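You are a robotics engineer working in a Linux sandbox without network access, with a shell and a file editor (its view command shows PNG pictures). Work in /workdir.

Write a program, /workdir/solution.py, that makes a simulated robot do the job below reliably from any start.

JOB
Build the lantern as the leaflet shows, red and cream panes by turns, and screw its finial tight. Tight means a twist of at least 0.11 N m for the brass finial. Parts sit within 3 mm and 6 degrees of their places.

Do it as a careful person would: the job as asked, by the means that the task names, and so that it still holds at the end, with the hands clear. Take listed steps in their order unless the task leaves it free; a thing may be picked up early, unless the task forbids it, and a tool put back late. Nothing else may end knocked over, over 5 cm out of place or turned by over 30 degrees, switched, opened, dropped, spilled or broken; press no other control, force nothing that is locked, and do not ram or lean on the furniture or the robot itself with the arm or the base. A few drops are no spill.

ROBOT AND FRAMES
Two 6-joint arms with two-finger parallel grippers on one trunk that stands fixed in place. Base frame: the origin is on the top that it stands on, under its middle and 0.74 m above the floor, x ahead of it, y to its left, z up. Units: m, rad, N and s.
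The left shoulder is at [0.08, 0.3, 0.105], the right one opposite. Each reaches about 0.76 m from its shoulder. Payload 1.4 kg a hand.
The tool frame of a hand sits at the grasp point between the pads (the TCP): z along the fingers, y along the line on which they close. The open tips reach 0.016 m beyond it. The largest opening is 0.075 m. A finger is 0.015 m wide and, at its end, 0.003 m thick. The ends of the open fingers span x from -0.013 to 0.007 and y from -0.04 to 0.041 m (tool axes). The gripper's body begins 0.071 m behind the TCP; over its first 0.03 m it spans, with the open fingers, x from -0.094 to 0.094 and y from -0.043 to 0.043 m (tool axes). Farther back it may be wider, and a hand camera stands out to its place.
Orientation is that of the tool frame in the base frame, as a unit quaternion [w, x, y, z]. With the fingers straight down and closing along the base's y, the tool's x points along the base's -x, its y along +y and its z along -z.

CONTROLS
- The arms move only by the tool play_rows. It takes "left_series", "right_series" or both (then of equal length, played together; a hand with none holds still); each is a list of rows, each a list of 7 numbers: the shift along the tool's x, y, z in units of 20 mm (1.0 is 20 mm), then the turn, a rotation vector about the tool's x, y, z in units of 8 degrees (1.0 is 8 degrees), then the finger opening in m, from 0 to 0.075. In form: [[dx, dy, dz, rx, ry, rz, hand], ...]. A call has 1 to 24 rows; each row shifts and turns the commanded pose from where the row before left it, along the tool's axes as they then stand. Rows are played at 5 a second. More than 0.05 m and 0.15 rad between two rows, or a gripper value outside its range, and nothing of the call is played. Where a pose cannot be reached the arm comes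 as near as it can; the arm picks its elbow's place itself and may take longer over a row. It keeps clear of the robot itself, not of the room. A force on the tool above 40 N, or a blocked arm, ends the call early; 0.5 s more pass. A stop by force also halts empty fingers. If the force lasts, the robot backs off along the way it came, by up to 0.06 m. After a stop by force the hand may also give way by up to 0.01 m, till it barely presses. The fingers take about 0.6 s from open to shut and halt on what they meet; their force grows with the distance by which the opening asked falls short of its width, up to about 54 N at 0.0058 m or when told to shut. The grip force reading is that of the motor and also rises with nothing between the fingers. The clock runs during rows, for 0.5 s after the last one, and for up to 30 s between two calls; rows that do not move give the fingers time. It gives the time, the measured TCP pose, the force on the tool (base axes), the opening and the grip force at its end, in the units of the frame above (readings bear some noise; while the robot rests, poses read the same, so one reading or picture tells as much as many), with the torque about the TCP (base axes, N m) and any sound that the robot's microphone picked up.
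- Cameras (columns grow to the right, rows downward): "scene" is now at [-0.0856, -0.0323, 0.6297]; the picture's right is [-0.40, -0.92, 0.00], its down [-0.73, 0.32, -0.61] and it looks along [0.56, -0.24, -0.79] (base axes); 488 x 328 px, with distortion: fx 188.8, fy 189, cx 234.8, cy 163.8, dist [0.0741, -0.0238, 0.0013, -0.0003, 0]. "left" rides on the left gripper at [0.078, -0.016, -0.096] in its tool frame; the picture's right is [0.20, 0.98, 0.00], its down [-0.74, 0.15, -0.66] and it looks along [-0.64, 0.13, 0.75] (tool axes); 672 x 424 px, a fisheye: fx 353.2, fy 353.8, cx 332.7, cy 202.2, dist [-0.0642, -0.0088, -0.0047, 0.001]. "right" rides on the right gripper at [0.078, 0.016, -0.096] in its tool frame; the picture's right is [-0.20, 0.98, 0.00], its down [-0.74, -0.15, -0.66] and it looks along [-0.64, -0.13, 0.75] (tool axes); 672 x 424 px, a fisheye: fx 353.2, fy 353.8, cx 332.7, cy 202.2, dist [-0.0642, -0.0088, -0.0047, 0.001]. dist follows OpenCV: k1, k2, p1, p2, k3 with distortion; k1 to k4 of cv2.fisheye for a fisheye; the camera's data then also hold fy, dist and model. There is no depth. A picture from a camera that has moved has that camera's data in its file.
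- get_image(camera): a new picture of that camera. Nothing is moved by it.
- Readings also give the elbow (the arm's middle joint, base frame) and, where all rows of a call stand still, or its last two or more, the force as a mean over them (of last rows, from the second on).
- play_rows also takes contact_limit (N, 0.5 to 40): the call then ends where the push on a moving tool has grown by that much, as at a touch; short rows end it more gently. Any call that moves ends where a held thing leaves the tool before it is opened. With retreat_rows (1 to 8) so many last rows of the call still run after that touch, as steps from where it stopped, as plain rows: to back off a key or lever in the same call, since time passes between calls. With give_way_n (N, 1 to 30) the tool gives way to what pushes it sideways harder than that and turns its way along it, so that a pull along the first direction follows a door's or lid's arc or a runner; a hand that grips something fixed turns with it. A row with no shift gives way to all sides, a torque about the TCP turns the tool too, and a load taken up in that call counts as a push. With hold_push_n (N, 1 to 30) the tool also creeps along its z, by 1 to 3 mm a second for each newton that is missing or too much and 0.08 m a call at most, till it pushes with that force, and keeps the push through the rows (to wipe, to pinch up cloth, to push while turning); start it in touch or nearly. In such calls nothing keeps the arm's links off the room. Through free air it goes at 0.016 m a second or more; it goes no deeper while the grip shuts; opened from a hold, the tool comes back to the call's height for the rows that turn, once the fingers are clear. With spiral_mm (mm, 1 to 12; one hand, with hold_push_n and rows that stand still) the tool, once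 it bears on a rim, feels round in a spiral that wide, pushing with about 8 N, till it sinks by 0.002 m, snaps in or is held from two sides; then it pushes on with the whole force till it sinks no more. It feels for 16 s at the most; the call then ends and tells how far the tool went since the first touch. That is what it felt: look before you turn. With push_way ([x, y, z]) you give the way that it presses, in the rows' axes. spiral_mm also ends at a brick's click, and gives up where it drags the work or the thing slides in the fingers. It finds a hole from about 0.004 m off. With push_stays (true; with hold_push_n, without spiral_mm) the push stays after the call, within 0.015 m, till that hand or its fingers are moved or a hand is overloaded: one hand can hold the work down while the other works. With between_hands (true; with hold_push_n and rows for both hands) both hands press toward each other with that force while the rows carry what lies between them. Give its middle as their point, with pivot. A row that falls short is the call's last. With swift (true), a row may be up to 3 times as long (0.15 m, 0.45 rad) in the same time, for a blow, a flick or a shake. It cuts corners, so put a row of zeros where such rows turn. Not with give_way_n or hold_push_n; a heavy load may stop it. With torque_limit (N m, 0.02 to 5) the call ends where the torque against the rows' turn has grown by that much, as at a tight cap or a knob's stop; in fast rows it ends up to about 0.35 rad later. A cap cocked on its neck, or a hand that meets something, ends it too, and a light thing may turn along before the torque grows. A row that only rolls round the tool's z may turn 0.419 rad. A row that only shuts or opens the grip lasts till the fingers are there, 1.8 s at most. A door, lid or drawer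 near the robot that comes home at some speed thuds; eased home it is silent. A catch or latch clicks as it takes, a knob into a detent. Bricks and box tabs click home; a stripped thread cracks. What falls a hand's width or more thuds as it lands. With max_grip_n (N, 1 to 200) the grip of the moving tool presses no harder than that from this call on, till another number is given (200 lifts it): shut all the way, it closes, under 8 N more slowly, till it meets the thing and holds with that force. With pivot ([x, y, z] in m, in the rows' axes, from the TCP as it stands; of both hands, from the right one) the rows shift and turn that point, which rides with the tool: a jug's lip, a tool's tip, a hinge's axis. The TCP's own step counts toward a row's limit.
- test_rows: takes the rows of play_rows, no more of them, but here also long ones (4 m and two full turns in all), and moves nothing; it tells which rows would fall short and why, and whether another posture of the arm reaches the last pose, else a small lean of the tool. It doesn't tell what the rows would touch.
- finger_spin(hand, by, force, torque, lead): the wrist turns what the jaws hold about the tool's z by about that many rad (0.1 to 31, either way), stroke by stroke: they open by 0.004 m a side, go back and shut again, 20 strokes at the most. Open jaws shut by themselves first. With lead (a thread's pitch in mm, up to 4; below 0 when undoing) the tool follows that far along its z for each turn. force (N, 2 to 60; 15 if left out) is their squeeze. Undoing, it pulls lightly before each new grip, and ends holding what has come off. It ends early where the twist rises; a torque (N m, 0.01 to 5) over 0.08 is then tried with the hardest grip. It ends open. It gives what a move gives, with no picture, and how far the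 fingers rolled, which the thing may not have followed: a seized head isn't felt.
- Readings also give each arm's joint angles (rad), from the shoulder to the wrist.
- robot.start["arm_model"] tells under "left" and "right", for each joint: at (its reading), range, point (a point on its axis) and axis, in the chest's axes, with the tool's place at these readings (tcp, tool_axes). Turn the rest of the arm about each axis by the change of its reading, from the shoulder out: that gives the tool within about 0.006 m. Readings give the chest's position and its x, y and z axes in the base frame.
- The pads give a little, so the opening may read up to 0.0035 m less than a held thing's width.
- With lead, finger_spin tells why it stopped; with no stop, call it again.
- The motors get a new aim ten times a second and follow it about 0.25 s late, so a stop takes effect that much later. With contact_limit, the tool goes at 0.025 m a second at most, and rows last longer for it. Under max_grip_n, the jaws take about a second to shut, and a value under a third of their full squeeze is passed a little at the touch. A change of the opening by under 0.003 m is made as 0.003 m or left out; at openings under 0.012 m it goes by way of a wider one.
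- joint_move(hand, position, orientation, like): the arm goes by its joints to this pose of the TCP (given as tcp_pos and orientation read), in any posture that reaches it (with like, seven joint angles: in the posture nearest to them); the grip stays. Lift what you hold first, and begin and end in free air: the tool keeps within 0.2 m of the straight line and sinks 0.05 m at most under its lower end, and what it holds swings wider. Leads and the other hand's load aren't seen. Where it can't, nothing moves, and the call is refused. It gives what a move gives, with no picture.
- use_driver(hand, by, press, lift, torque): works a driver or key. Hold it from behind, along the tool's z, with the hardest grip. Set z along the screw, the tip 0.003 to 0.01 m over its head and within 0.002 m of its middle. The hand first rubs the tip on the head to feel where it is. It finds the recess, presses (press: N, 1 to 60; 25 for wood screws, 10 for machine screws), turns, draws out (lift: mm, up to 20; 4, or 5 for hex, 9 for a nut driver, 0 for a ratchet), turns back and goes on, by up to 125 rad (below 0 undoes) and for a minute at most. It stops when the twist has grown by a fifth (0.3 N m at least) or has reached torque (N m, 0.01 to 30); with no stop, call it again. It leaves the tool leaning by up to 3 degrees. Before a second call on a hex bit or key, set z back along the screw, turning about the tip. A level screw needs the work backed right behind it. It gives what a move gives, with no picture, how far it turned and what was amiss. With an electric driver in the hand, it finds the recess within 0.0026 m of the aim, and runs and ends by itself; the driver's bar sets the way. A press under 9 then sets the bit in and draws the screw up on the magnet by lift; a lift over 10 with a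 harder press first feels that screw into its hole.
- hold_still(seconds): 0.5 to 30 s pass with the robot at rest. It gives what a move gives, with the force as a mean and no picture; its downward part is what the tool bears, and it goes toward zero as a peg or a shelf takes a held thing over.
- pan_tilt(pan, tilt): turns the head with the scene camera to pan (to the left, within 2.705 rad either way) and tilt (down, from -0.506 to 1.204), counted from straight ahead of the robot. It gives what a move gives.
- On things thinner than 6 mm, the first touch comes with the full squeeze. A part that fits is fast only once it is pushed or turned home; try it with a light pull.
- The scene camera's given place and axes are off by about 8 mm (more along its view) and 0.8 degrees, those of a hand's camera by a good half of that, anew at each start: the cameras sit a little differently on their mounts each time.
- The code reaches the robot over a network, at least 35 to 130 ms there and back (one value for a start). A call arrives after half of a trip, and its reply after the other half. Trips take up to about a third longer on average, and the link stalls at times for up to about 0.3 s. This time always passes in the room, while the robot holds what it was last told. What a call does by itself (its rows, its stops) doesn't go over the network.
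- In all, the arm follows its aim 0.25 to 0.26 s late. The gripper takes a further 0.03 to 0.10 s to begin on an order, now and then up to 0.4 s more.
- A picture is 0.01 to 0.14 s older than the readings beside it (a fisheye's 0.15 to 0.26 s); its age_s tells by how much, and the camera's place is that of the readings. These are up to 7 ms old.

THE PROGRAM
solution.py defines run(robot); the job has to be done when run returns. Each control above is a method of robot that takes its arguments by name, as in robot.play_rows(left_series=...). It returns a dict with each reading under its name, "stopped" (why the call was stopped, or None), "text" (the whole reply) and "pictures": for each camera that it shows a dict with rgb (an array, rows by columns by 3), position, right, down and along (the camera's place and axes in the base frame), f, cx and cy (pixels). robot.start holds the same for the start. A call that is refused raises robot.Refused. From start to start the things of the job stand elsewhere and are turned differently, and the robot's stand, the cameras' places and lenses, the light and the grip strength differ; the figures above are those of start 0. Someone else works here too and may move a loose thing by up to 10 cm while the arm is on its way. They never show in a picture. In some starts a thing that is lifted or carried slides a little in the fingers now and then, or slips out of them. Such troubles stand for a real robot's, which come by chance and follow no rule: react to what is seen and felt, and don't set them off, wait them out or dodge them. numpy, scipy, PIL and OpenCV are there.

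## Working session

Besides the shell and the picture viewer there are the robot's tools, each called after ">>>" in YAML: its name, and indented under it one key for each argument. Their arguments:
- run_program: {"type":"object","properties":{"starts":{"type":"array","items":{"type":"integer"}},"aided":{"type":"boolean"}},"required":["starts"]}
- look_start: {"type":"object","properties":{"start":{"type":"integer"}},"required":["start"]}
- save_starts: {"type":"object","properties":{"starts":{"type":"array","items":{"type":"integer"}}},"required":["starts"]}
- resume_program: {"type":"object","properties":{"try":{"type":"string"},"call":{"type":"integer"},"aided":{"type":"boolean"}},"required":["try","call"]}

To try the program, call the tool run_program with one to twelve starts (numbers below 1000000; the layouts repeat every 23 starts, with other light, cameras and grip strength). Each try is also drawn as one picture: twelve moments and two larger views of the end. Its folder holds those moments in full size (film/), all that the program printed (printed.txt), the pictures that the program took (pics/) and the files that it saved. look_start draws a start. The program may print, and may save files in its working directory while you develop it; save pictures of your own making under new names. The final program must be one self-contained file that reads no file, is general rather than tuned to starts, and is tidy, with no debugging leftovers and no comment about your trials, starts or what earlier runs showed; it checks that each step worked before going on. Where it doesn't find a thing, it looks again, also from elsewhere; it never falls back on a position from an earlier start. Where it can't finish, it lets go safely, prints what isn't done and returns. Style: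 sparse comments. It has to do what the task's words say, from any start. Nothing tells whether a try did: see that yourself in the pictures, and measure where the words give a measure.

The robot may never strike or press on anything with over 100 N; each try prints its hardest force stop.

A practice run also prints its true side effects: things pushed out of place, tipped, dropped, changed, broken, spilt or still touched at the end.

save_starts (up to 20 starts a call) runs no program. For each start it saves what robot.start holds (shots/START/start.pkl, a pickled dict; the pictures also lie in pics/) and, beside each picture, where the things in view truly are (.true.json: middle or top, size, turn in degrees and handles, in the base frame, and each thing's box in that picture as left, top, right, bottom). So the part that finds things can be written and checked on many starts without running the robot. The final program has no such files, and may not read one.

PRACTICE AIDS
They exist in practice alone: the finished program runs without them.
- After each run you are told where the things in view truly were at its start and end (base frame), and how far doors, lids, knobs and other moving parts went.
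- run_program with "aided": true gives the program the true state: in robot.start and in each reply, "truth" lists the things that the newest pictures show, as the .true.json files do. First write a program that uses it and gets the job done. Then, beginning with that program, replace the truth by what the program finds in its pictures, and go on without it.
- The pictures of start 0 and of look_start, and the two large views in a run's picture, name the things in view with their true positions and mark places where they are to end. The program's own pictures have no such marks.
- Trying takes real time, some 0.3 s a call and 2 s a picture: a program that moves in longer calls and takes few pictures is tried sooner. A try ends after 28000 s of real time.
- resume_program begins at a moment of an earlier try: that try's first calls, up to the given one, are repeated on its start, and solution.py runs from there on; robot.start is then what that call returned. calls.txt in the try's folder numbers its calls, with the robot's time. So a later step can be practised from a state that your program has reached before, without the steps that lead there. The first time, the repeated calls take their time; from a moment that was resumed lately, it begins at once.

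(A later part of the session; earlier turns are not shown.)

View /workdir/view/a.png

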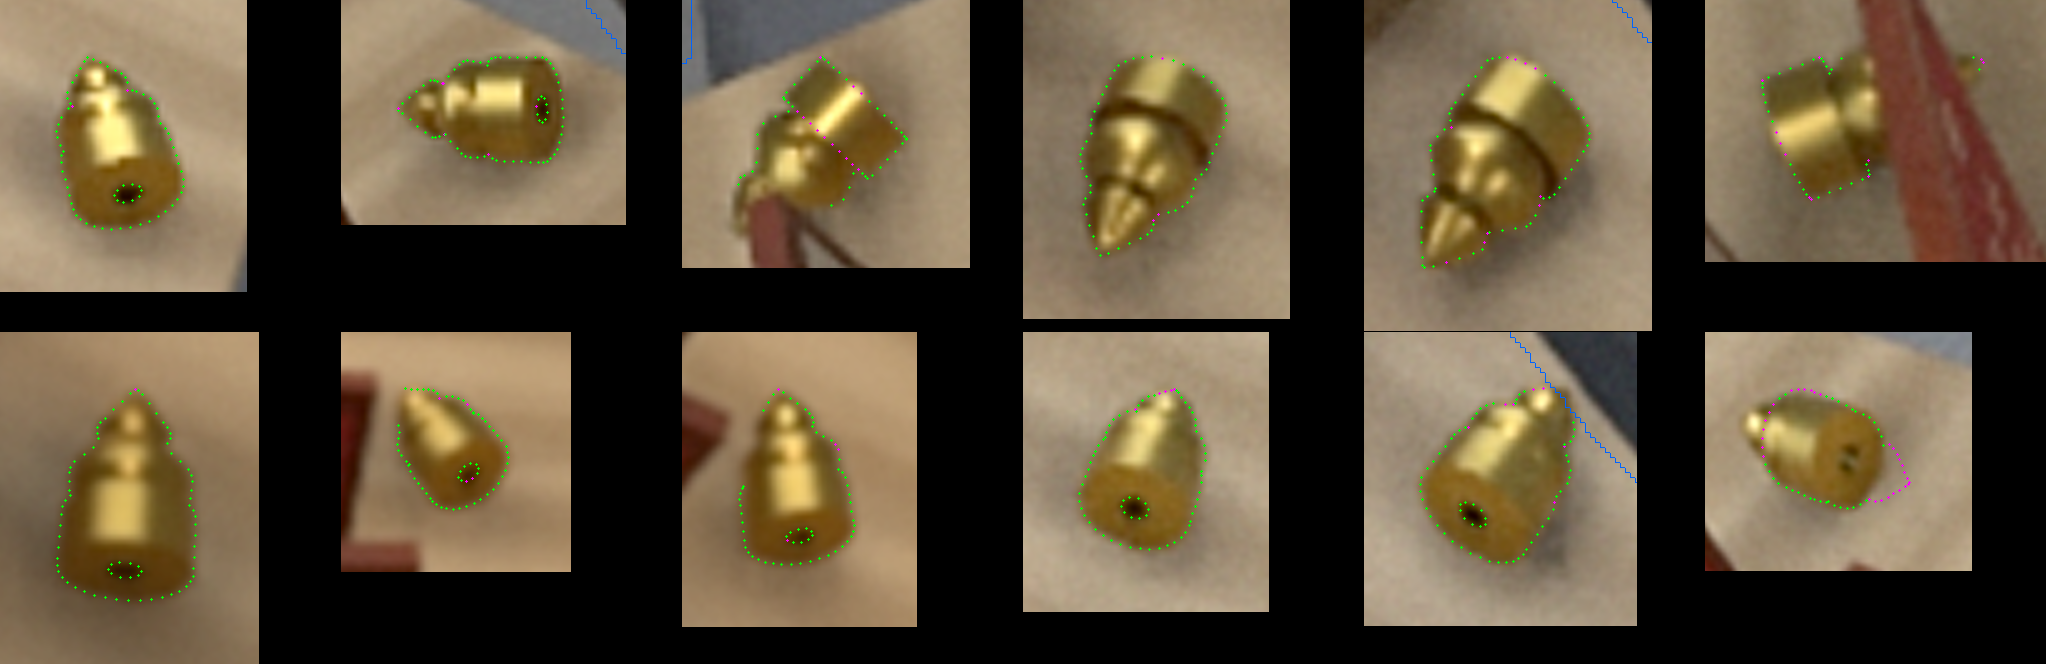

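```bash
cd /workdir; ls; ls runs dev src tools; wc -l src/*.py dev/*.py; cat src/a_geom.py src/d_arm.py
```

```text
__pycache__
dev
pics
runs
shots
solution.py
src
start0
tools
view
dev:
e1.py
e2.py
e3.py
e4.py
e5.py
e6.py
e7.py
e8.py
hooks.py
lib0.py
lib1.py

runs:
004_start0
005_start0
006_start0
006_start3
007_start0
008_start0
009_start0
010_start0
010_start11
010_start15
010_start16
010_start17
010_start2
011_start16
012_start0
013_start16

src:
a_geom.py
b_vision.py
c_models.py
d_arm.py
e_find.py
f_plan.py
g_work.py
h_hand.py

tools:
build.sh
bundle.py
cam.py
core.py
crop.py
fitbase0.py
fits.py
kin.py
logm.py
mont.py
off.py
rect.py
t1.py
t10.py
t11.py
t12.py
t13.py
t14.py
t15.py
t16.py
t17.py
t18.py
t19.py
t2.py
t20.py
t21.py
t22.py
t3.py
t4.py
t5.py
t6.py
t7.py
t8.py
t9.py
  171 src/a_geom.py
  345 src/b_vision.py
  178 src/c_models.py
  180 src/d_arm.py
  195 src/e_find.py
  120 src/f_plan.py
  143 src/g_work.py
   33 src/h_hand.py
   35 dev/e1.py
   36 dev/e2.py
   31 dev/e3.py
   23 dev/e4.py
   26 dev/e5.py
   10 dev/e6.py
   67 dev/e7.py
   28 dev/e8.py
   43 dev/hooks.py
   89 dev/lib0.py
   32 dev/lib1.py
 1785 total
"""Builds the table lantern: candle, six posts, red panes, cream panes, roof, finial.

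The right hand does the work. Every part is placed by fitting a model of it to
pictures, since the arm's own readings are off by several millimetres and degrees.
"""
import copy
import functools
import itertools

import cv2
import numpy as np
from scipy.optimize import least_squares
from scipy.spatial.transform import Rotation

MM = 1e-3
DEG = np.pi / 180
X, Y, Z = np.eye(3)


# ---------------------------------------------------------------- rigid motions

def unit(v):
    v = np.asarray(v, float)
    return v / (np.linalg.norm(v, axis=-1, keepdims=True) + 1e-15)


def length(v):
    return float(np.linalg.norm(v))


def skew(v):
    return np.array([[0, -v[2], v[1]], [v[2], 0, -v[0]], [-v[1], v[0], 0.0]])


def rot(v):
    a = length(v)
    if a < 1e-12:
        return np.eye(3)
    k = skew(np.asarray(v) / a)
    return np.eye(3) + np.sin(a) * k + (1 - np.cos(a)) * k @ k


def rotvec(r):
    return Rotation.from_matrix(r[:3, :3]).as_rotvec()


def pose(p=(0, 0, 0), r=None):
    t = np.eye(4)
    t[:3, 3] = p
    if r is not None:
        t[:3, :3] = r
    return t


def flat(x, y, yaw=0.0, z=0.0):
    return pose((x, y, z), rot(Z * yaw))


def inv(t):
    return pose(-t[:3, :3].T @ t[:3, 3], t[:3, :3].T)


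def apply(t, points):
    return np.asarray(points) @ t[:3, :3].T + t[:3, 3]


def shifted(t, d):
    return pose(d) @ t


def nudged(t, d):
    """The pose shifted by d[:3] and turned by d[3:], in its own axes."""
    return t @ pose(d[:3], rot(d[3:]))


def gap(a, b):
    """The nudge that takes pose a to pose b."""
    d = inv(a) @ b
    return np.r_[d[:3, 3], rotvec(d)]


def turned(t, v, about):
    return pose(about) @ pose(r=rot(v)) @ pose(-np.asarray(about)) @ t


def swing(a, b):
    """The smallest turn that takes direction a to direction b."""
    axis = np.cross(a, b)
    return unit(axis) * np.arctan2(length(axis), np.dot(a, b))


def wrap(a, period=2 * np.pi):
    return (a + period / 2) % period - period / 2


def heading(v):
    return float(np.arctan2(v[1], v[0]))


def bearing(a):
    return np.array([np.cos(a), np.sin(a), 0.0])


def lean(t):
    return float(np.arccos(np.clip(t[2, 2], -1, 1)))


def hand_axes(yaw, tilt=0.0):
    """Fingers down, then tilted towards the heading yaw; the camera is behind."""
    return rot(Z * yaw) @ rot(-Y * tilt) @ np.diag([-1.0, 1.0, -1.0])


# ---------------------------------------------------------------- arm kinematics

JOINT_RANGE = np.array([[-2.583, 3.019], [-1.536, 2.059], [0.035, 3.054],
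                        [-1.536, 1.536], [0.035, 3.107], [-2.059, 2.059]])
SIGN = {"right": 1.0, "left": -1.0}
UPPER_ARM, FOREARM, WRIST = 0.264, np.array([-0.06, 0.0, 0.245]), 0.074
HAND = np.array([0.044, 0.0, 0.1663])


def shoulder(side):
    return np.array([0.06, -0.3 * SIGN[side], 0.105])


def chain(side, q):
    """The tool's pose, a point on each joint's axis, and the axes."""
    s = SIGN[side]
    r1 = rot(Z * s * q[0])
    p1 = shoulder(side)
    p2 = p1 + r1[:, 0] * 0.02
    p3 = p2 + r1 @ rot(Y * q[1])[:, 2] * UPPER_ARM
    p4 = p3 + r1 @ rot(Y * (q[1] + q[2])) @ FOREARM
    r4 = r1 @ rot(Y * (q[1] + q[2] + q[3]))
    p5 = p4 + r4[:, 2] * WRIST
    r6 = r4 @ rot(X * s * (q[4] - np.pi / 2)) @ rot(Z * s * q[5])
    axes = np.array([s * Z, r1[:, 1], r1[:, 1], r1[:, 1], s * r4[:, 0], s * r6[:, 2]])
    return pose(p5 + r6 @ HAND, r6), np.array([p1, p2, p3, p4, p5, p5]), axes


def forward(side, q):
    return chain(side, q)[0]


def inverse(side, t):
    """Joint angles for a tool pose, and how far they stay within their ranges."""
    s = SIGN[side]
    w = t[:3, 3] - t[:3, :3] @ HAND - shoulder(side)
    a = heading(w)
    m = rot(-Z * a) @ t[:3, :3]
    sway = np.arcsin(np.clip(m[1, 2], -1, 1))
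    pitch = np.arctan2(m[0, 2], m[2, 2]) % (2 * np.pi)
    roll = heading(((rot(Y * pitch) @ rot(-X * sway)).T @ m)[:, 0])
    u = np.hypot(w[0], w[1]) - 0.02 - WRIST * np.sin(pitch)
    v = w[2] - WRIST * np.cos(pitch)
    fore = length(FOREARM)
    c = (u * u + v * v - UPPER_ARM ** 2 - fore ** 2) / (2 * UPPER_ARM * fore)
    bend = np.arccos(np.clip(c, -1, 1))
    q2 = np.arctan2(u, v) - np.arctan2(fore * np.sin(bend), UPPER_ARM + fore * np.cos(bend))
    q3 = bend + np.arctan2(-FOREARM[0], FOREARM[2])
    q = np.array([s * a, q2, q3, pitch - q2 - q3, np.pi / 2 - s * sway, s * roll])
    room = min((q - JOINT_RANGE[:, 0]).min(), (JOINT_RANGE[:, 1] - q).min(), 2 * (0.96 - c))
    return q, room


def bearing_from(side, p):
    return heading(np.asarray(p)[:2] - shoulder(side)[:2])


def radius_from(side, p):
    return length(np.asarray(p)[:2] - shoulder(side)[:2])


# ---------------------------------------------------------------- the arm

class Trouble(Exception):
    """A step did not come off."""


CAMERA = {"right": pose((0.0783, 0.0162, -0.0965), rot([-0.5155, -0.632, 1.6894])),
          "left": pose((0.0783, -0.0162, -0.0965), rot([-0.5994, -0.4882, 1.3036]))}
DEAD_BAND = np.array([0.35, 0.9, 1.0, 0.82, 0.72, 0.9]) * DEG

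# What differs from the readings, with its usual value and its spread.
OFFSETS, MOUNT, STAND, BACKLASH, SAG = slice(0, 6), slice(6, 12), slice(12, 15), slice(15, 21), slice(21, 25)
USUAL = np.r_[np.zeros(15), np.array([0.12, 0.05, 0.02, 0.05, 0.07, 0.12, 1.3, -1.4, 4.7, 3.8]) * DEG]
SPREAD = np.r_[0.05 * DEG, [2.5 * DEG] * 5, [5 * MM] * 3, [0.7 * DEG] * 3, 2 * MM, [1.2 * DEG] * 2,
               [0.06 * DEG] * 6, [0.8 * DEG] * 4]
STIFFNESS = np.array([80.0, 80.0, 80.0, 10.0, 10.0, 10.0])
SHAKE = np.r_[[0.6 * MM] * 3, [0.14 * DEG] * 3]
OPEN = 0.075


def jacobian(side, q, point=None):
    t, points, axes = chain(side, q)
    return np.vstack([np.cross(axes, (t[:3, 3] if point is None else point) - points).T, axes.T])


def stand_of(errors):
    z, roll, pitch = errors[STAND]
    return pose(Z * z, rot([roll, pitch, 0.0]))


class Arm:
    """One arm, with the difference between its motors' readings and its true pose."""

    def __init__(self, robot, side):
        self.robot, self.side = robot, side
        self.errors = USUAL.copy()
        self.slack = np.zeros(6)
        self.q = None
        self.read(robot.start)
        self.aim = None
        self.opening = OPEN

    def read(self, reply):
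        get = lambda name: np.array(reply[f"{self.side}_{name}"], float)
        self.pass_through(get("joint angles")[[0, 1, 3, 4, 5, 6]])
        self.reply = reply
        self.force, self.torque = get("contact_force"), get("torque")
        self.width = float(get("gripper_width"))

    def pass_through(self, q):
        if self.q is not None:
            self.slack = np.clip(self.slack - (q - self.q) / (0.15 * DEG), -1, 1)
        self.q = q

    def links(self, q, slack=0.0, errors=None, levers=None):
        errors = self.errors if errors is None else errors
        levers = jacobian(self.side, q)[2] if levers is None else levers
        return q + errors[OFFSETS] + errors[BACKLASH] * slack - np.r_[0, errors[SAG], 0] * levers

    def tool_at(self, q, slack=0.0, errors=None, levers=None):
        errors = self.errors if errors is None else errors
        return stand_of(errors) @ forward(self.side, self.links(q, slack, errors, levers))

    def mount(self, errors=None):
        return nudged(CAMERA[self.side], (self.errors if errors is None else errors)[MOUNT])

    @property
    def tool(self):
        return self.tool_at(self.q, self.slack)

    def motors(self, tool):
        """Motor angles for a true tool pose, and how far they stay within their ranges."""
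        links, room = inverse(self.side, inv(stand_of(self.errors)) @ tool)
        q = 2 * links - self.links(links)
        return q, min(room + 0.1, (q - JOINT_RANGE[:, 0]).min(), (JOINT_RANGE[:, 1] - q).min())

    def picture(self, margin=4):
        pic = Picture(self.robot.get_image(camera=self.side)["pictures"][self.side])
        pic.q, pic.slack, pic.width = self.q, self.slack, self.width
        self.place(pic, margin)
        return pic

    def place(self, pic, margin=4):
        pic.tool = self.tool_at(pic.q, pic.slack)
        pic.pose = pic.tool @ self.mount()
        blind_out_hand(pic, pic.tool, pic.width, margin)

    def sync(self):
        """Makes the commanded pose known again."""
        q = np.clip(self.q, JOINT_RANGE[:, 0] + 0.01, JOINT_RANGE[:, 1] - 0.01)
        t = forward(self.side, q)
        x, y, z, w = Rotation.from_matrix(t[:3, :3]).as_quat()
        self.read(self.robot.joint_move(hand=self.side, position=t[:3, 3].tolist(), orientation=[w, x, y, z],
                                        like=np.insert(q, 2, 0.0).tolist()))
        self.aim = q

    def play(self, aims, pace=1.0, rest=3, **options):
        """Leads the command through motor angles, in rows as long as the pace allows."""
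        if self.aim is None:
            self.sync()
        rows, q, last = [], self.aim, forward(self.side, self.aim)
        for aim in aims:
            aim = np.clip(aim, JOINT_RANGE[:, 0] + 0.002, JOINT_RANGE[:, 1] - 0.002)
            marks = [forward(self.side, q + (aim - q) * k / 4) for k in range(5)]
            steps = np.array([gap(a, b) for a, b in zip(marks, marks[1:])]) * 4
            count = int(np.ceil(max(np.linalg.norm(steps[:, :3], axis=1).max() / 0.04,
                                    np.linalg.norm(steps[:, 3:], axis=1).max() / 0.135, 1e-6) / pace))
            for k in range(count):
                t = forward(self.side, q + (aim - q) * (k + 1) / count)
                d = gap(last, t)
                rows.append([*(d[:3] / 0.02), *(d[3:] / (8 * DEG)), self.opening])
                last = t
            q = aim
        rows += [[0.0] * 6 + [self.opening]] * rest
        self.aim = q
        for k in range(0, len(rows), 24):
            series = {f"{self.side}_series": [[float(v) for v in row] for row in rows[k:k + 24]]}
            self.read(self.robot.play_rows(**series, **options))
            if self.reply["stopped"] or "out of reach" in self.reply["text"]:
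                self.aim = None
                return False
        return True

    def lead(self, path, extra=0.0):
        """Commands that make the sticky joints follow motor angles."""
        aims, last, side = [], self.q, np.zeros(6)
        for q in path:
            moves = np.abs(q - last) > 0.08 * DEG
            side = np.where(moves, np.sign(q - last), side)
            last = np.where(moves, q, last)
            aims.append(q + side * DEAD_BAND + extra)
        return aims

    def follow(self, path, pace=1.0, **options):
        if self.aim is None:
            self.sync()
        aims = self.lead(path)
        for q in path[:-1]:
            self.pass_through(q)
        return self.play(aims, pace, **options)

    def slide(self, tool, step=0.01, **options):
        """Goes to a tool pose in a straight line."""
        return self.follow([self.motors(t)[0] for t in between(self.tool, tool, step)], **options)

    def grip(self, opening, **options):
        self.opening = opening
        self.play([], **options)
        return self.width


def between(a, b, step):
    d = gap(a, b)
    count = int(np.ceil(max(length(d[:3]), 0.15 * length(d[3:]), 1e-6) / step))
    return [nudged(a, d * (k + 1) / count) for k in range(count)]


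def calibrate(arm, sightings, fingers):
    """Fits the arm's errors to lists of (picture, fit), one for each thing that lies flat on the table."""
    sights = [(k, p, jacobian(arm.side, p.q)[2], inv(p.pose) @ same_turn(f.pose, seen[0][1].pose),
               np.linalg.inv(np.linalg.cholesky(np.linalg.inv(f.info / 4 + np.eye(6)) + np.diag(SHAKE ** 2))))
              for k, seen in enumerate(sightings) for p, f in seen]
    count = len(USUAL)

    def misses(x):
        errors, places = x[:count], [flat(*v) for v in x[count:].reshape(-1, 3)]
        mount = arm.mount(errors)
        rows = [weight @ gap(inv(arm.tool_at(p.q, p.slack, errors, levers) @ mount) @ places[k], seen)
                for k, p, levers, seen, weight in sights]
        rows = [r / (1 + r @ r / 16) ** 0.25 for r in rows]
        rows += [gap(mount, seen) / np.r_[[1.0 * MM] * 3, [0.6 * DEG] * 3] for seen in fingers]
        return np.concatenate(rows + [(errors - USUAL) / SPREAD])

    places = [np.r_[seen[0][1].pose[:2, 3], heading(seen[0][1].pose[:3, 0])] for seen in sightings]
    x = least_squares(misses, np.concatenate([arm.errors] + places), ftol=1e-3,
                      x_scale=np.r_[SPREAD, np.full(3 * len(places), 0.02)]).x
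    arm.errors = x[:count]
    return [flat(*v) for v in x[count:].reshape(-1, 3)]
```

```bash
cd /workdir; cat src/b_vision.py src/c_models.py
```

```text
# ---------------------------------------------------------------- pictures

def ramp(x, low, high):
    return np.clip((x - low) / (high - low), 0, 1)


# By the log of red over green, the log of green over blue, and the brightness.
TINTS = {
    "wood": lambda u, v, b: ramp(u, 0.33, 0.47),
    "brass": lambda u, v, b: ramp(v - u, 0.25, 0.5) * ramp(b, 20, 35),
    "white": lambda u, v, b: ramp(u + v, 0.34, 0.24) * ramp(b, 45, 70),
    "red": lambda u, v, b: ramp(u - v, 0.55, 0.8),
}


class Picture:
    def __init__(self, data):
        self.rgb = np.asarray(data["rgb"], np.float32)
        self.soft = cv2.GaussianBlur(self.rgb, (0, 0), 0.6)
        u, _, v = np.linalg.svd(np.array([data["right"], data["down"], data["along"]], float).T)
        self.read = pose(data["position"], u @ v)
        self.pose = self.read
        self.f = np.array([data["f"], data.get("fy", data["f"])], float)
        self.c = np.array([data["cx"], data["cy"]], float)
        self.k = np.r_[np.asarray(data.get("dist", []), float), np.zeros(5)][:5]
        self.fisheye = data.get("model") == "fisheye"
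        self.size = np.array(self.rgb.shape[1::-1])
        self.blind = np.zeros(self.rgb.shape[:2], np.uint8)
        self.tints = {}

    def tint(self, name):
        """How much each pixel looks like a material, from 0 to 1."""
        if name not in self.tints:
            r, g, b = np.moveaxis(np.log(self.soft + 4), -1, 0)
            self.tints[name] = TINTS[name](r - g, g - b, self.soft.max(2)).astype(np.float32)
        return self.tints[name]

    def pixels(self, c):
        """Pixels of points given in the camera's axes."""
        k = self.k
        if self.fisheye:
            r = np.hypot(c[..., 0], c[..., 1]) + 1e-12
            t = np.minimum(np.arctan2(r, c[..., 2]), 1.35)
            s = t * t
            m = c[..., :2] * (t * (1 + s * (k[0] + s * (k[1] + s * (k[2] + s * k[3])))) / r)[..., None]
        else:
            x, y = (c[..., i] / np.maximum(c[..., 2], 1e-3) for i in (0, 1))
            s = np.minimum(x * x + y * y, 3.0)
            g = 1 + s * (k[0] + s * (k[1] + s * k[4]))
            m = np.stack([x * g + 2 * k[2] * x * y + k[3] * (s + 2 * x * x),
                          y * g + 2 * k[3] * x * y + k[2] * (s + 2 * y * y)], -1)
        return m * self.f + self.c

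    def project(self, points):
        return self.pixels(apply(inv(self.pose), points))

    def rays(self, uv):
        """Unit rays through pixels, in the camera's axes."""
        uv = np.asarray(uv, float)
        m = (uv - self.c) / self.f
        for _ in range(25):
            if self.fisheye:
                t = np.linalg.norm(m, axis=-1, keepdims=True)
                c = np.concatenate([unit(m) * np.sin(t), np.cos(t)], -1)
            else:
                c = unit(np.concatenate([m, np.ones_like(m[..., :1])], -1))
            m = m + 0.8 * (uv - self.pixels(c)) / self.f
        return c

    def on_level(self, uv, z):
        d = self.rays(uv) @ self.pose[:3, :3].T
        return self.pose[:3, 3] + d * ((z - self.pose[2, 3]) / np.minimum(d[..., 2], -1e-3))[..., None]

    def usable(self, uv, border=4):
        inside = ((uv > border) & (uv < self.size - 1 - border)).all(-1)
        if self.fisheye:
            inside &= np.linalg.norm(uv - self.c, axis=-1) < 0.49 * self.size[0]
        i = np.clip(np.rint(uv), 0, self.size - 1).astype(int)
        return inside & (self.blind[i[..., 1], i[..., 0]] == 0)

    def sample(self, uv, image=None):
        image = self.soft if image is None else image
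        m = np.ascontiguousarray(uv, np.float32).reshape(-1, 2)
        count = len(m)
        m = np.vstack([m, np.zeros((-count % 512 + 512, 2), np.float32)]).reshape(-1, 512, 2)
        out = cv2.remap(image, m, None, cv2.INTER_LINEAR, borderMode=cv2.BORDER_REPLICATE)
        return out.reshape((-1,) + image.shape[2:])[:count].reshape(uv.shape[:-1] + image.shape[2:])


# ---------------------------------------------------------------- models and their fit

# Colour steps across an edge, seen from its inner side to its outer side.
BRIGHTER = np.array([0.33, 0.33, 0.33])
GREENER = np.array([0.0, 1.0, 0.0])
BLUER = np.array([-0.5, 0.0, 1.3])
REDDER = np.array([1.5, -1.0, -0.5])
TO_BRASS = np.array([-0.1, 1.2, -0.6])
ANY = np.zeros(3)
OUTER, RING, HOLE, FOOT, HEAD, PIN, SILK, RIB = range(1, 9)


def marks_of(points, along, outward, step, tag):
    """Rows of point, direction, outer side, colour step and tag."""
    n = len(points)
    return np.hstack([np.broadcast_to(a, (n, 3)) for a in (points, along, outward, step)] + [np.full((n, 1), tag)])


def spaced(a, b, count):
    a, b = np.asarray(a, float), np.asarray(b, float)
    return a + (b - a) * (np.arange(count)[:, None] + 0.5) / count


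class Model:
    """Edges to look for, convex solids that hide them, and balls (x, y, z, radius) for its bulk."""

    def __init__(self):
        self.marks = np.zeros((0, 13))
        self.contours = []
        self.solids = []
        self.balls = np.zeros((0, 4))

    def line(self, a, b, outward, step, count, tag=0):
        self.marks = np.vstack([self.marks, marks_of(spaced(a, b, count), unit(np.subtract(b, a)), outward, step, tag)])

    def circle(self, centre, r, step, count, tag=0, outward=None):
        a = np.arange(count) * 2 * np.pi / count
        out = np.c_[np.cos(a), np.sin(a), 0 * a]
        rows = marks_of(np.asarray(centre) + r * out, np.cross(Z, out), out if outward is None else outward, step, tag)
        self.marks = np.vstack([self.marks, rows])

    def round(self, r0, z0, r1, z1, step, count, tag=0):
        """The outline of a cone or cylinder about the z axis."""
        r, z = spaced((r0, z0), (r1, z1), count).T
        slope = (r1 - r0) / (z1 - z0)

        def contour(eye):
            c = (r + slope * (eye[2] - z)) / max(length(eye[:2]), 1e-6)
            ok = np.tile(np.abs(c) < 0.95, 2)
            a = heading(eye) + np.outer([-1, 1], np.arccos(c.clip(-1, 1))).ravel()
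            out = np.c_[np.cos(a), np.sin(a), 0 * a]
            points = out * np.tile(r, 2)[:, None] + np.outer(np.tile(z, 2), Z)
            return marks_of(points, unit(Z + slope * out), out, step, tag)[ok]

        self.contours.append(contour)

    def rim(self, r, z, below, above, step, count, tag=0):
        """A round edge between faces with (r, z) normals, which counts where just one of them is seen."""
        a = np.arange(count) * 2 * np.pi / count
        out = np.c_[np.cos(a), np.sin(a), 0 * a]
        points, faces = out * r + z * Z, [out * n[0] + Z * n[1] for n in (below, above)]
        rows = marks_of(points, np.cross(Z, out), sum(faces), step, tag)
        self.contours.append(lambda eye: rows[np.prod([((eye - points) * n).sum(1) for n in faces], 0) < 0])

    def lathe(self, profile, step, spacing):
        """A solid turned about the z axis, from (r, z) points in mm that go up its side."""
        p = np.array([(0, profile[0][1])] + profile + [(0, profile[-1][1])]) * MM
        normals = unit(np.diff(p, axis=0)[:, ::-1] * [1, -1])
        for (r0, z0), (r1, z1), below, above in zip(p[1:], p[2:], normals, normals[1:]):
            if below[0] * above[1] - below[1] * above[0] > 0:
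                self.rim(r0, z0, below, above, step, 4 + int(r0 / 0.0004), OUTER)
            if z1 > z0:
                self.round(r0, z0, r1, z1, step, 1 + int((z1 - z0) / spacing), OUTER)
                self.prism((0, 0), r0, z0, r1, z1, 16 if max(r0, r1) > 0.005 else 8)

    def rod(self, a, b, r, step, count, tag=0):
        points, along = np.tile(spaced(a, b, count), (2, 1)), unit(np.subtract(b, a))
        sides = np.repeat([-1.0, 1.0], count)[:, None]

        def contour(eye):
            out = unit(np.cross(along, eye - points)) * sides
            return marks_of(points + r * out, along, out, step, tag)

        self.contours.append(contour)

    def crease(self, a, b, face, other, step, count, tag=0):
        """An edge between two faces, which counts where just one of them is seen."""
        rows = marks_of(spaced(a, b, count), unit(np.subtract(b, a)), np.add(face, other), step, tag)
        self.contours.append(lambda eye: rows[:count * int(np.dot(face, eye - a) * np.dot(other, eye - a) < 0)])

    def prism(self, centre, r0, z0, r1, z1, sides=12):
        a = (np.arange(sides) + 0.5) * 2 * np.pi / sides
        c = np.cos(np.pi / sides)
        slope = (r1 - r0) / (z1 - z0) * c
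        n = np.c_[np.cos(a), np.sin(a), np.full(sides, -slope)]
        walls = np.c_[n, n[:, :2] @ np.asarray(centre)[:2] + r0 * c - slope * z0] / np.hypot(1, slope)
        self.solids.append(np.vstack([walls, [0, 0, 1, z1], [0, 0, -1, -z0]]))

    def box(self, low, high, t=np.eye(4)):
        self.solids.append(box_solid(low, high, t))

    def include(self, other, t):
        def contour(eye):
            m = other.seen_from(apply(inv(t), eye))
            return np.hstack([apply(t, m[:, :3]), m[:, 3:6] @ t[:3, :3].T, m[:, 6:9] @ t[:3, :3].T, m[:, 9:]])

        self.contours.append(contour)
        self.solids += [moved_solid(s, t) for s in other.solids]
        return self

    def seen_from(self, eye):
        return np.vstack([self.marks] + [contour(eye) for contour in self.contours])


def strung(a, b, count, radius=0.0):
    t = np.linspace(0, 1, count)[:, None]
    return np.c_[np.asarray(a) * (1 - t) + np.asarray(b) * t, np.full(count, radius)]


def moved_balls(balls, t):
    return np.c_[apply(t, balls[:, :3]), balls[:, 3]]


def box_solid(low, high, t=np.eye(4)):
    return moved_solid(np.c_[np.vstack([np.eye(3), -np.eye(3)]), np.r_[high, -np.asarray(low)]], t)


def moved_solid(planes, t):
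    n = planes[:, :3] @ t[:3, :3].T
    return np.c_[n, planes[:, 3] + n @ t[:3, 3]]


def hidden(points, eye, solids, grow=-0.0003):
    out = np.zeros(len(points), bool)
    d = eye - points
    for s in solids:
        k = d @ s[:, :3].T
        k[np.abs(k) < 1e-12] = 1e-12
        t = (s[:, 3] + grow - points @ s[:, :3].T) / k
        out |= np.where(k < 0, t, 0).max(1).clip(0) < np.where(k > 0, t, 1).min(1).clip(None, 1)
    return out


def find_edges(pic, uv, normal, step, reach):
    """For each mark the offset along its normal of the best colour step, and its strength."""
    s = np.arange(-reach - 1.5, reach + 1.51, 0.5)
    along = normal[:, ::-1] * [1, -1]
    grid = (uv[:, None, None] + normal[:, None, None] * s[None, :, None, None]
            + along[:, None, None] * np.array([-1.2, 0, 1.2])[None, None, :, None])
    v = pic.sample(grid).mean(2)
    rise = v[:, 4:] - v[:, :-4]
    signed = np.abs(step).sum(1) > 0
    g = np.where(signed[:, None], (rise * step[:, None]).sum(2), np.linalg.norm(rise, axis=2) * 0.6)
    s = s[2:-2]
    peak = np.zeros_like(g, bool)
    peak[:, 1:-1] = (g[:, 1:-1] >= g[:, :-2]) & (g[:, 1:-1] > g[:, 2:])
    strength = g / (6 + 0.1 * v[:, 2:-2].mean(2))
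    merit = np.where(peak, np.tanh(np.maximum(strength, 0) / 2.5) * np.exp(-0.5 * (s / (0.9 * reach)) ** 2), 0)
    k = merit.argmax(1).clip(1, len(s) - 2)
    i = np.arange(len(uv))
    a, b, c = g[i, k - 1], g[i, k], g[i, k + 1]
    fine = np.clip(0.5 * (a - c) / np.minimum(a - 2 * b + c, -1e-6), -0.5, 0.5)
    return s[k] + 0.5 * fine, np.where(merit[i, k] > 0, strength[i, k], 0)


class Fit:
    """A model's pose in the base frame, with what the edges tell about it (own axes)."""

    def __init__(self, t, info, pull, match, seen, marks, hits):
        self.pose, self.info, self.pull = t, info, pull
        self.match, self.seen = match, seen
        self.marks, self.hits = marks, hits

    def share(self, tag):
        mine = self.marks[:, 12] == tag
        return float(self.hits[mine].mean()) if mine.sum() >= 3 else 0.0


def outline(pic, model, t, others=()):
    """The marks of a model that a picture should show."""
    to_cam = inv(pic.pose) @ t
    eye = inv(to_cam)[:3, 3]
    marks = model.seen_from(eye)
    marks = marks[pic.usable(pic.pixels(apply(to_cam, marks[:, :3])))]
    marks = marks[~hidden(marks[:, :3], eye, model.solids)]
    beside = marks[:, :3] + 0.0004 * unit(marks[:, 6:9])
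    behind = beside + 0.004 * unit(beside - eye)
    if OUTER in marks[:, 12]:
        marks = marks[(marks[:, 12] != OUTER) | ~hidden(behind, 2 * beside - eye, model.solids, 0.0)]
    if len(others) and len(marks):
        marks = marks[~hidden(apply(t, marks[:, :3]), pic.pose[:3, 3], others, 0.0015)]
    return marks


def edge_rows(pic, marks, t, reach):
    to_cam = inv(pic.pose) @ t
    r = to_cam[:3, :3]
    c = apply(to_cam, marks[:, :3])
    uv = pic.pixels(c)
    slope = np.stack([(pic.pixels(c + 1e-5 * r[:, i]) - uv) / 1e-5 for i in range(3)], -1)
    normal = unit(np.einsum("nij,nj->ni", slope, marks[:, 3:6]))[:, ::-1] * [1, -1]
    side = np.einsum("ni,nij,nj->n", normal, slope, marks[:, 6:9])
    normal = normal * np.where(side < 0, -1, 1)[:, None]
    offset, strength = find_edges(pic, uv, normal, marks[:, 9:12], reach)
    g = np.einsum("ni,nij->nj", normal, slope)
    return np.hstack([g, np.cross(marks[:, :3], g)]), offset, strength


def fit(pics, model, guess, spread, reaches=(4, 3, 2, 2, 1.5), others=(), start=None):
    """Fits a model to the edges in pictures; spread is the guess's 6 x 6 covariance or deviations."""
    pics = pics if isinstance(pics, (list, tuple)) else [pics]
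    spread = np.asarray(spread, float)
    prior = np.linalg.inv(spread if spread.ndim == 2 else np.diag(spread ** 2 + 1e-14))
    t = guess if start is None else start
    for n, reach in enumerate(reaches):
        if n % 2 == 0:
            marks = [outline(p, model, t, others) for p in pics]
        rows = [edge_rows(p, m, t, reach) for p, m in zip(pics, marks) if len(m)]
        if not rows:
            return Fit(t, np.zeros((6, 6)), np.zeros(6), 0.0, 0, np.zeros((0, 13)), np.zeros(0, bool))
        jac, offset, strength = (np.concatenate(a) for a in zip(*rows))
        trust = np.clip((strength - 0.35) / 1.2, 0, 1) / 0.6 ** 2
        d = np.zeros(6)
        for scale in np.geomspace(reach, max(0.5, 0.25 * reach), 5):
            w = trust / (1 + ((offset - jac @ d) / scale) ** 2) ** 2
            info = jac.T @ (jac * w[:, None])
            d = np.linalg.solve(info + prior, jac.T @ (w * offset) + prior @ gap(t, guess))
        t = nudged(t, d)
    miss = offset - jac @ d
    hits = (np.abs(miss) < 0.8) & (strength > 0.6)
    return Fit(t, info, jac.T @ (w * miss), float(hits.mean()), len(hits), np.vstack(marks), hits)


def sweep(pic, model, poses, blur=2.0, others=(), around=None):
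    """How well the model's edges meet the picture's at each of many nearby poses."""
    around = poses[len(poses) // 2] if around is None else around
    marks = outline(pic, model, around, others)
    if len(marks) < 8:
        return np.zeros(len(poses))
    marks = marks[::max(1, len(marks) // 160)]
    image = cv2.GaussianBlur(pic.rgb, (0, 0), blur * 0.6)
    to_cam = inv(pic.pose)
    base = apply(to_cam @ around, marks[:, :3])
    r = (to_cam @ around)[:3, :3]
    uv = pic.pixels(base)
    normal = unit(pic.pixels(base + 1e-5 * marks[:, 3:6] @ r.T) - uv)[:, ::-1] * [1, -1]
    side = ((pic.pixels(base + 1e-5 * marks[:, 6:9] @ r.T) - uv) * normal).sum(1)
    normal = normal * np.where(side < 0, -blur, blur)[:, None] * 0.75
    t = to_cam @ np.asarray(poses)
    uv = pic.pixels(np.einsum("kij,nj->kni", t[:, :3, :3], marks[:, :3]) + t[:, None, :3, 3])
    a, b = pic.sample(uv - normal, image), pic.sample(uv + normal, image)
    signed = np.abs(marks[:, 9:12]).sum(1) > 0
    g = np.where(signed, ((b - a) * marks[:, 9:12]).sum(2), 0.4 * np.linalg.norm(b - a, axis=2))
    return (np.tanh(g / (12 + 0.1 * (a + b).mean(2))) * pic.usable(uv)).mean(1)


# ---------------------------------------------------------------- the parts

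BASE_R, SOCKET_R, SOCKET_TOP, FLOOR, RING_TOP = 0.0919, 0.072, 0.031, 0.019, 0.028
SLOT_R = SOCKET_R * np.cos(30 * DEG)
POST_LENGTH, CANDLE_TOP, FINIAL_R = 0.146, 0.0455, 0.0125
HUB_R, HUB_TOP, STUD_TOP = 0.0148, 0.058, 0.068
PANE = np.array([0.005, 0.052, 0.132])


def socket_place(k):
    return flat(0, 0, k * 60 * DEG) @ pose((SOCKET_R, 0, FLOOR))


def slot_place(k):
    """x points outwards, through the pane."""
    return flat(0, 0, (k * 60 + 30) * DEG) @ pose((SLOT_R, 0, FLOOR))


def corners(r, count):
    return np.array([r * bearing(2 * np.pi * k / count)[:2] for k in range(count)])


def hexagon_balls(r, z, radius):
    c = np.c_[corners(r, 6), np.full(6, z)]
    return np.vstack([strung(c[k - 1], c[k], 2 + int(r / 0.012), radius)[1:] for k in range(6)])


def make_base():
    m = Model()
    m.balls = np.vstack([hexagon_balls(BASE_R - 0.003, 0.004, 0.004), hexagon_balls(0.079, 0.022, 0.007)])
    m.circle((0, 0, RING_TOP), 0.0192, TO_BRASS, 36, RING)
    m.circle((0, 0, RING_TOP), 0.0231, -TO_BRASS, 36, RING)
    m.prism((0, 0), BASE_R, 0, BASE_R, 0.007, 6)
    m.prism((0, 0), 0.086, 0, 0.086, FLOOR, 6)
    for k in range(6):
        c = socket_place(k)[:3, 3] * [1, 1, 0]
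        m.circle(c + SOCKET_TOP * Z, 0.0040, BRIGHTER, 12, HOLE)
        m.circle(c + SOCKET_TOP * Z, 0.009, ANY, 14)
        m.prism(c, 0.009, 0, 0.009, SOCKET_TOP)
        t = slot_place(k)
        top = SOCKET_TOP - FLOOR - 0.0002
        for s in (-1, 1):
            ends = np.array([[0, -0.025, top], [0, 0.025, top]])
            m.line(*apply(t, ends + X * s * 0.003), t[:3, 0] * s, BRIGHTER, 7)
            m.line(*apply(t, ends + X * s * 0.00625), t[:3, 0] * s, ANY, 6)
            m.box((s * 0.0046 - 0.0016, -0.027, 0), (s * 0.0046 + 0.0016, 0.027, top), t)
        a, b = bearing(k * 60 * DEG), bearing((k + 1) * 60 * DEG)
        for r, z, step in ((BASE_R, 0.0008, GREENER), (BASE_R, 0.007, ANY), (0.0865, FLOOR, ANY)):
            m.line(a * r + z * Z, b * r + z * Z, t[:3, 0] - (z < 0.001) * Z, step, 8)
    return m


# A finger in the tool's axes: z, then the x of its slanted edge and its thickness.
FINGER = np.array([[0.016, -0.005, 0.0027], [0.007, -0.0115, 0.0047], [-0.0105, -0.028, 0.008],
                   [-0.023, -0.040, 0.013], [-0.036, -0.062, 0.019], [-0.056, -0.094, 0.027],
                   [-0.066, -0.094, 0.027]])
FINGER_BACK = 0.007


def finger_corners(opening, s):
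    return np.array([[[x, s * (opening / 2 + y), z] for x in (FINGER_BACK, edge) for y in (0, thick)]
                     for z, edge, thick in FINGER])


def blind_out_hand(pic, tool, opening, margin):
    """Marks the pixels that the hand itself covers."""
    parts = [np.array([[x, y, -0.06] for x in np.linspace(-0.094, 0.012, 6) for y in np.linspace(-0.07, 0.07, 9)]
                      + [[0.012, y, -0.1] for y in np.linspace(-0.07, 0.07, 9)])]
    for s in (-1, 1):
        c = finger_corners(opening, s)
        parts += [np.vstack(pair) for pair in zip(c, c[1:])]
    pic.blind[:] = 0
    for points in parts:
        cv2.fillConvexPoly(pic.blind, cv2.convexHull(np.rint(pic.project(apply(tool, points))).astype(np.int32)), 1)
    pic.blind = cv2.dilate(pic.blind, cv2.getStructuringElement(cv2.MORPH_ELLIPSE, (2 * margin + 1,) * 2))


def make_fingers(opening):
    m = Model()
    for s in (-1, 1):
        c = finger_corners(opening, s)
        for i, count in ((0, 5), (1, 8), (2, 5), (3, 5)):
            m.line(c[i, 1], c[i + 1, 1], s * Y, ANY, count)
        m.line(c[0, 0], c[0, 1], Z, ANY, 3)
        for i, count in ((0, 4), (1, 8)):
            m.line(c[i, 2], c[i + 1, 2], -s * Y, ANY, count)
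    return m


def make_post():
    m = Model()
    half = [(1.75, 0), (3.85, 4), (3.85, 12), (6.3, 12)]
    m.lathe(half + [(r, 146 - z) for r, z in half[::-1]], GREENER, 0.005)
    for end, s, tag in ((0.0, 1, FOOT), (POST_LENGTH, -1, HEAD)):
        m.circle((0, 0, end + s * 0.0174), 0.00645, -TO_BRASS, 20, tag, -s * Z)
        m.circle((0, 0, end + s * 0.02075), 0.00645, -TO_BRASS, 20, tag, s * Z)
    m.balls = np.vstack([strung(0.018 * Z, 0.128 * Z, 14, 0.0065), strung(0.004 * Z, 0.142 * Z, 24, 0.004)])
    return m


def make_pane(to_silk=None):
    m = Model()
    x, y, z, frame = PANE[0] / 2, PANE[1] / 2, PANE[2], 0.004
    m.box((-x, -y, 0), (x, y, z))
    for s, w in itertools.product((-1, 1), repeat=2):
        end = z * (w > 0)
        m.crease((s * x, w * y, 0), (s * x, w * y, z), s * X, w * Y, GREENER, 16)
        m.crease((s * x, -y, end), (s * x, y, end), s * X, w * Z, GREENER, 10)
        m.crease((-x, s * y, end), (x, s * y, end), s * Y, w * Z, GREENER, 3)
        if to_silk is not None:
            inner, end = y - frame, end - w * frame
            m.line((s * x, w * inner, frame), (s * x, w * inner, z - frame), -w * Y, to_silk, 16, SILK)
            m.line((s * x, -inner, end), (s * x, inner, end), -w * Z, to_silk, 10, SILK)
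    m.balls = np.vstack([strung((0, w, x), (0, w, z - x), 13, x) for w in np.linspace(x - y, y - x, 6)])
    return m


def make_candle():
    m = Model()
    m.lathe([(19, 0), (19, CANDLE_TOP / MM)], ANY, 0.005)
    m.circle((0, 0, CANDLE_TOP), 0.019, -Z, 36, RING)
    m.round(0.0043, 0.0523, 0.001, 0.066, BLUER, 4, PIN)
    m.rim(0.0043, 0.0523, (1, -0.4), (1, 0.25), BLUER, 12, PIN)
    m.prism((0, 0), 0.0035, CANDLE_TOP, 0.002, 0.066, 6)
    m.balls = np.vstack([strung((*p, 0.002), (*p, CANDLE_TOP - 0.002), 4, 0.002) for p in corners(0.017, 12)]
                        + [[0, 0, 0.06, 0.006]])
    return m


def make_roof():
    m = Model()
    under, eave = 0.013, 0.017
    ribs = [(0.024, 0.037), (0.0483, 0.0259), (0.085, 0.0187)]
    m.prism((0, 0), BASE_R, under, BASE_R, eave, 6)
    m.prism((0, 0), BASE_R - 0.001, eave, 0.0483, 0.025, 6)
    m.prism((0, 0), 0.0483, 0.025, 0.024, 0.036, 6)
    m.prism((0, 0), HUB_R, under, HUB_R, HUB_TOP, 16)
    m.prism((0, 0), 0.0017, HUB_TOP, 0.0017, STUD_TOP, 6)
    m.circle((0, 0, HUB_TOP), HUB_R, ANY, 28, RING)
    m.circle((0, 0, 0.0361), HUB_R, BRIGHTER, 20)
    m.round(HUB_R, 0.0361, HUB_R, HUB_TOP, BRIGHTER, 5)
    m.round(0.0021, HUB_TOP, 0.0021, STUD_TOP, -TO_BRASS, 4, PIN)
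    for k in range(6):
        a, b, out = bearing(k * 60 * DEG), bearing((k + 1) * 60 * DEG), bearing((k * 60 + 30) * DEG)
        for (r0, z0), (r1, z1) in zip(ribs, ribs[1:]):
            m.rod(a * r0 + z0 * Z, a * r1 + z1 * Z, 0.00086, -TO_BRASS, 6, RIB)
        m.crease(a * BASE_R + eave * Z, b * BASE_R + eave * Z, out, Z + 0.2 * out, GREENER, 12)
        m.crease(a * BASE_R + under * Z, b * BASE_R + under * Z, out, -Z, GREENER, 12)
        m.prism(a * SOCKET_R, 0.009, 0, 0.009, under, 6)
    m.balls = np.vstack([hexagon_balls(BASE_R - 0.002, 0.015, 0.003), hexagon_balls(SOCKET_R + 0.002, 0.007, 0.007),
                         hexagon_balls(0.05, 0.02, 0.007), hexagon_balls(0.025, 0.025, 0.012)])
    return m


def make_finial():
    m = Model()
    m.lathe([(12.7, 0), (12.7, 12), (9, 12), (11.6, 17.5), (11.9, 20.5), (6, 27.5), (7.2, 31.2), (0.5, 41.5)], BLUER, 0.003)
    m.circle((0, 0, 0), 0.0031, BRIGHTER, 10, HOLE)
    m.balls = np.array([(*p, 0.002, 0.002) for p in corners(0.0107, 10)] + [(0, 0, 0.02, 0.012), (0, 0, 0.035, 0.006)])
    return m


def make_rack(model, places, half):
    m = Model()
    for t in places:
        m.include(model, t)
    m.box(np.multiply(half, [-1, -1, 0]), half)
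    return m


BASE, POST, CANDLE, ROOF, FINIAL = make_base(), make_post(), make_candle(), make_roof(), make_finial()
RED, CREAM = make_pane(REDDER), make_pane(GREENER)
POST_PLACES = [pose((x, y, 0.002)) for x in (-0.023, 0.023) for y in (-0.046, 0, 0.046)]
PANE_PLACES = [pose(((k - 2.5) * 0.045, 0, 0.003)) for k in range(6)]
POST_RACK = make_rack(POST, POST_PLACES, (0.039, 0.065, 0.014))
PANE_RACK = make_rack(make_pane(), PANE_PLACES, (0.128, 0.036, 0.015))
```

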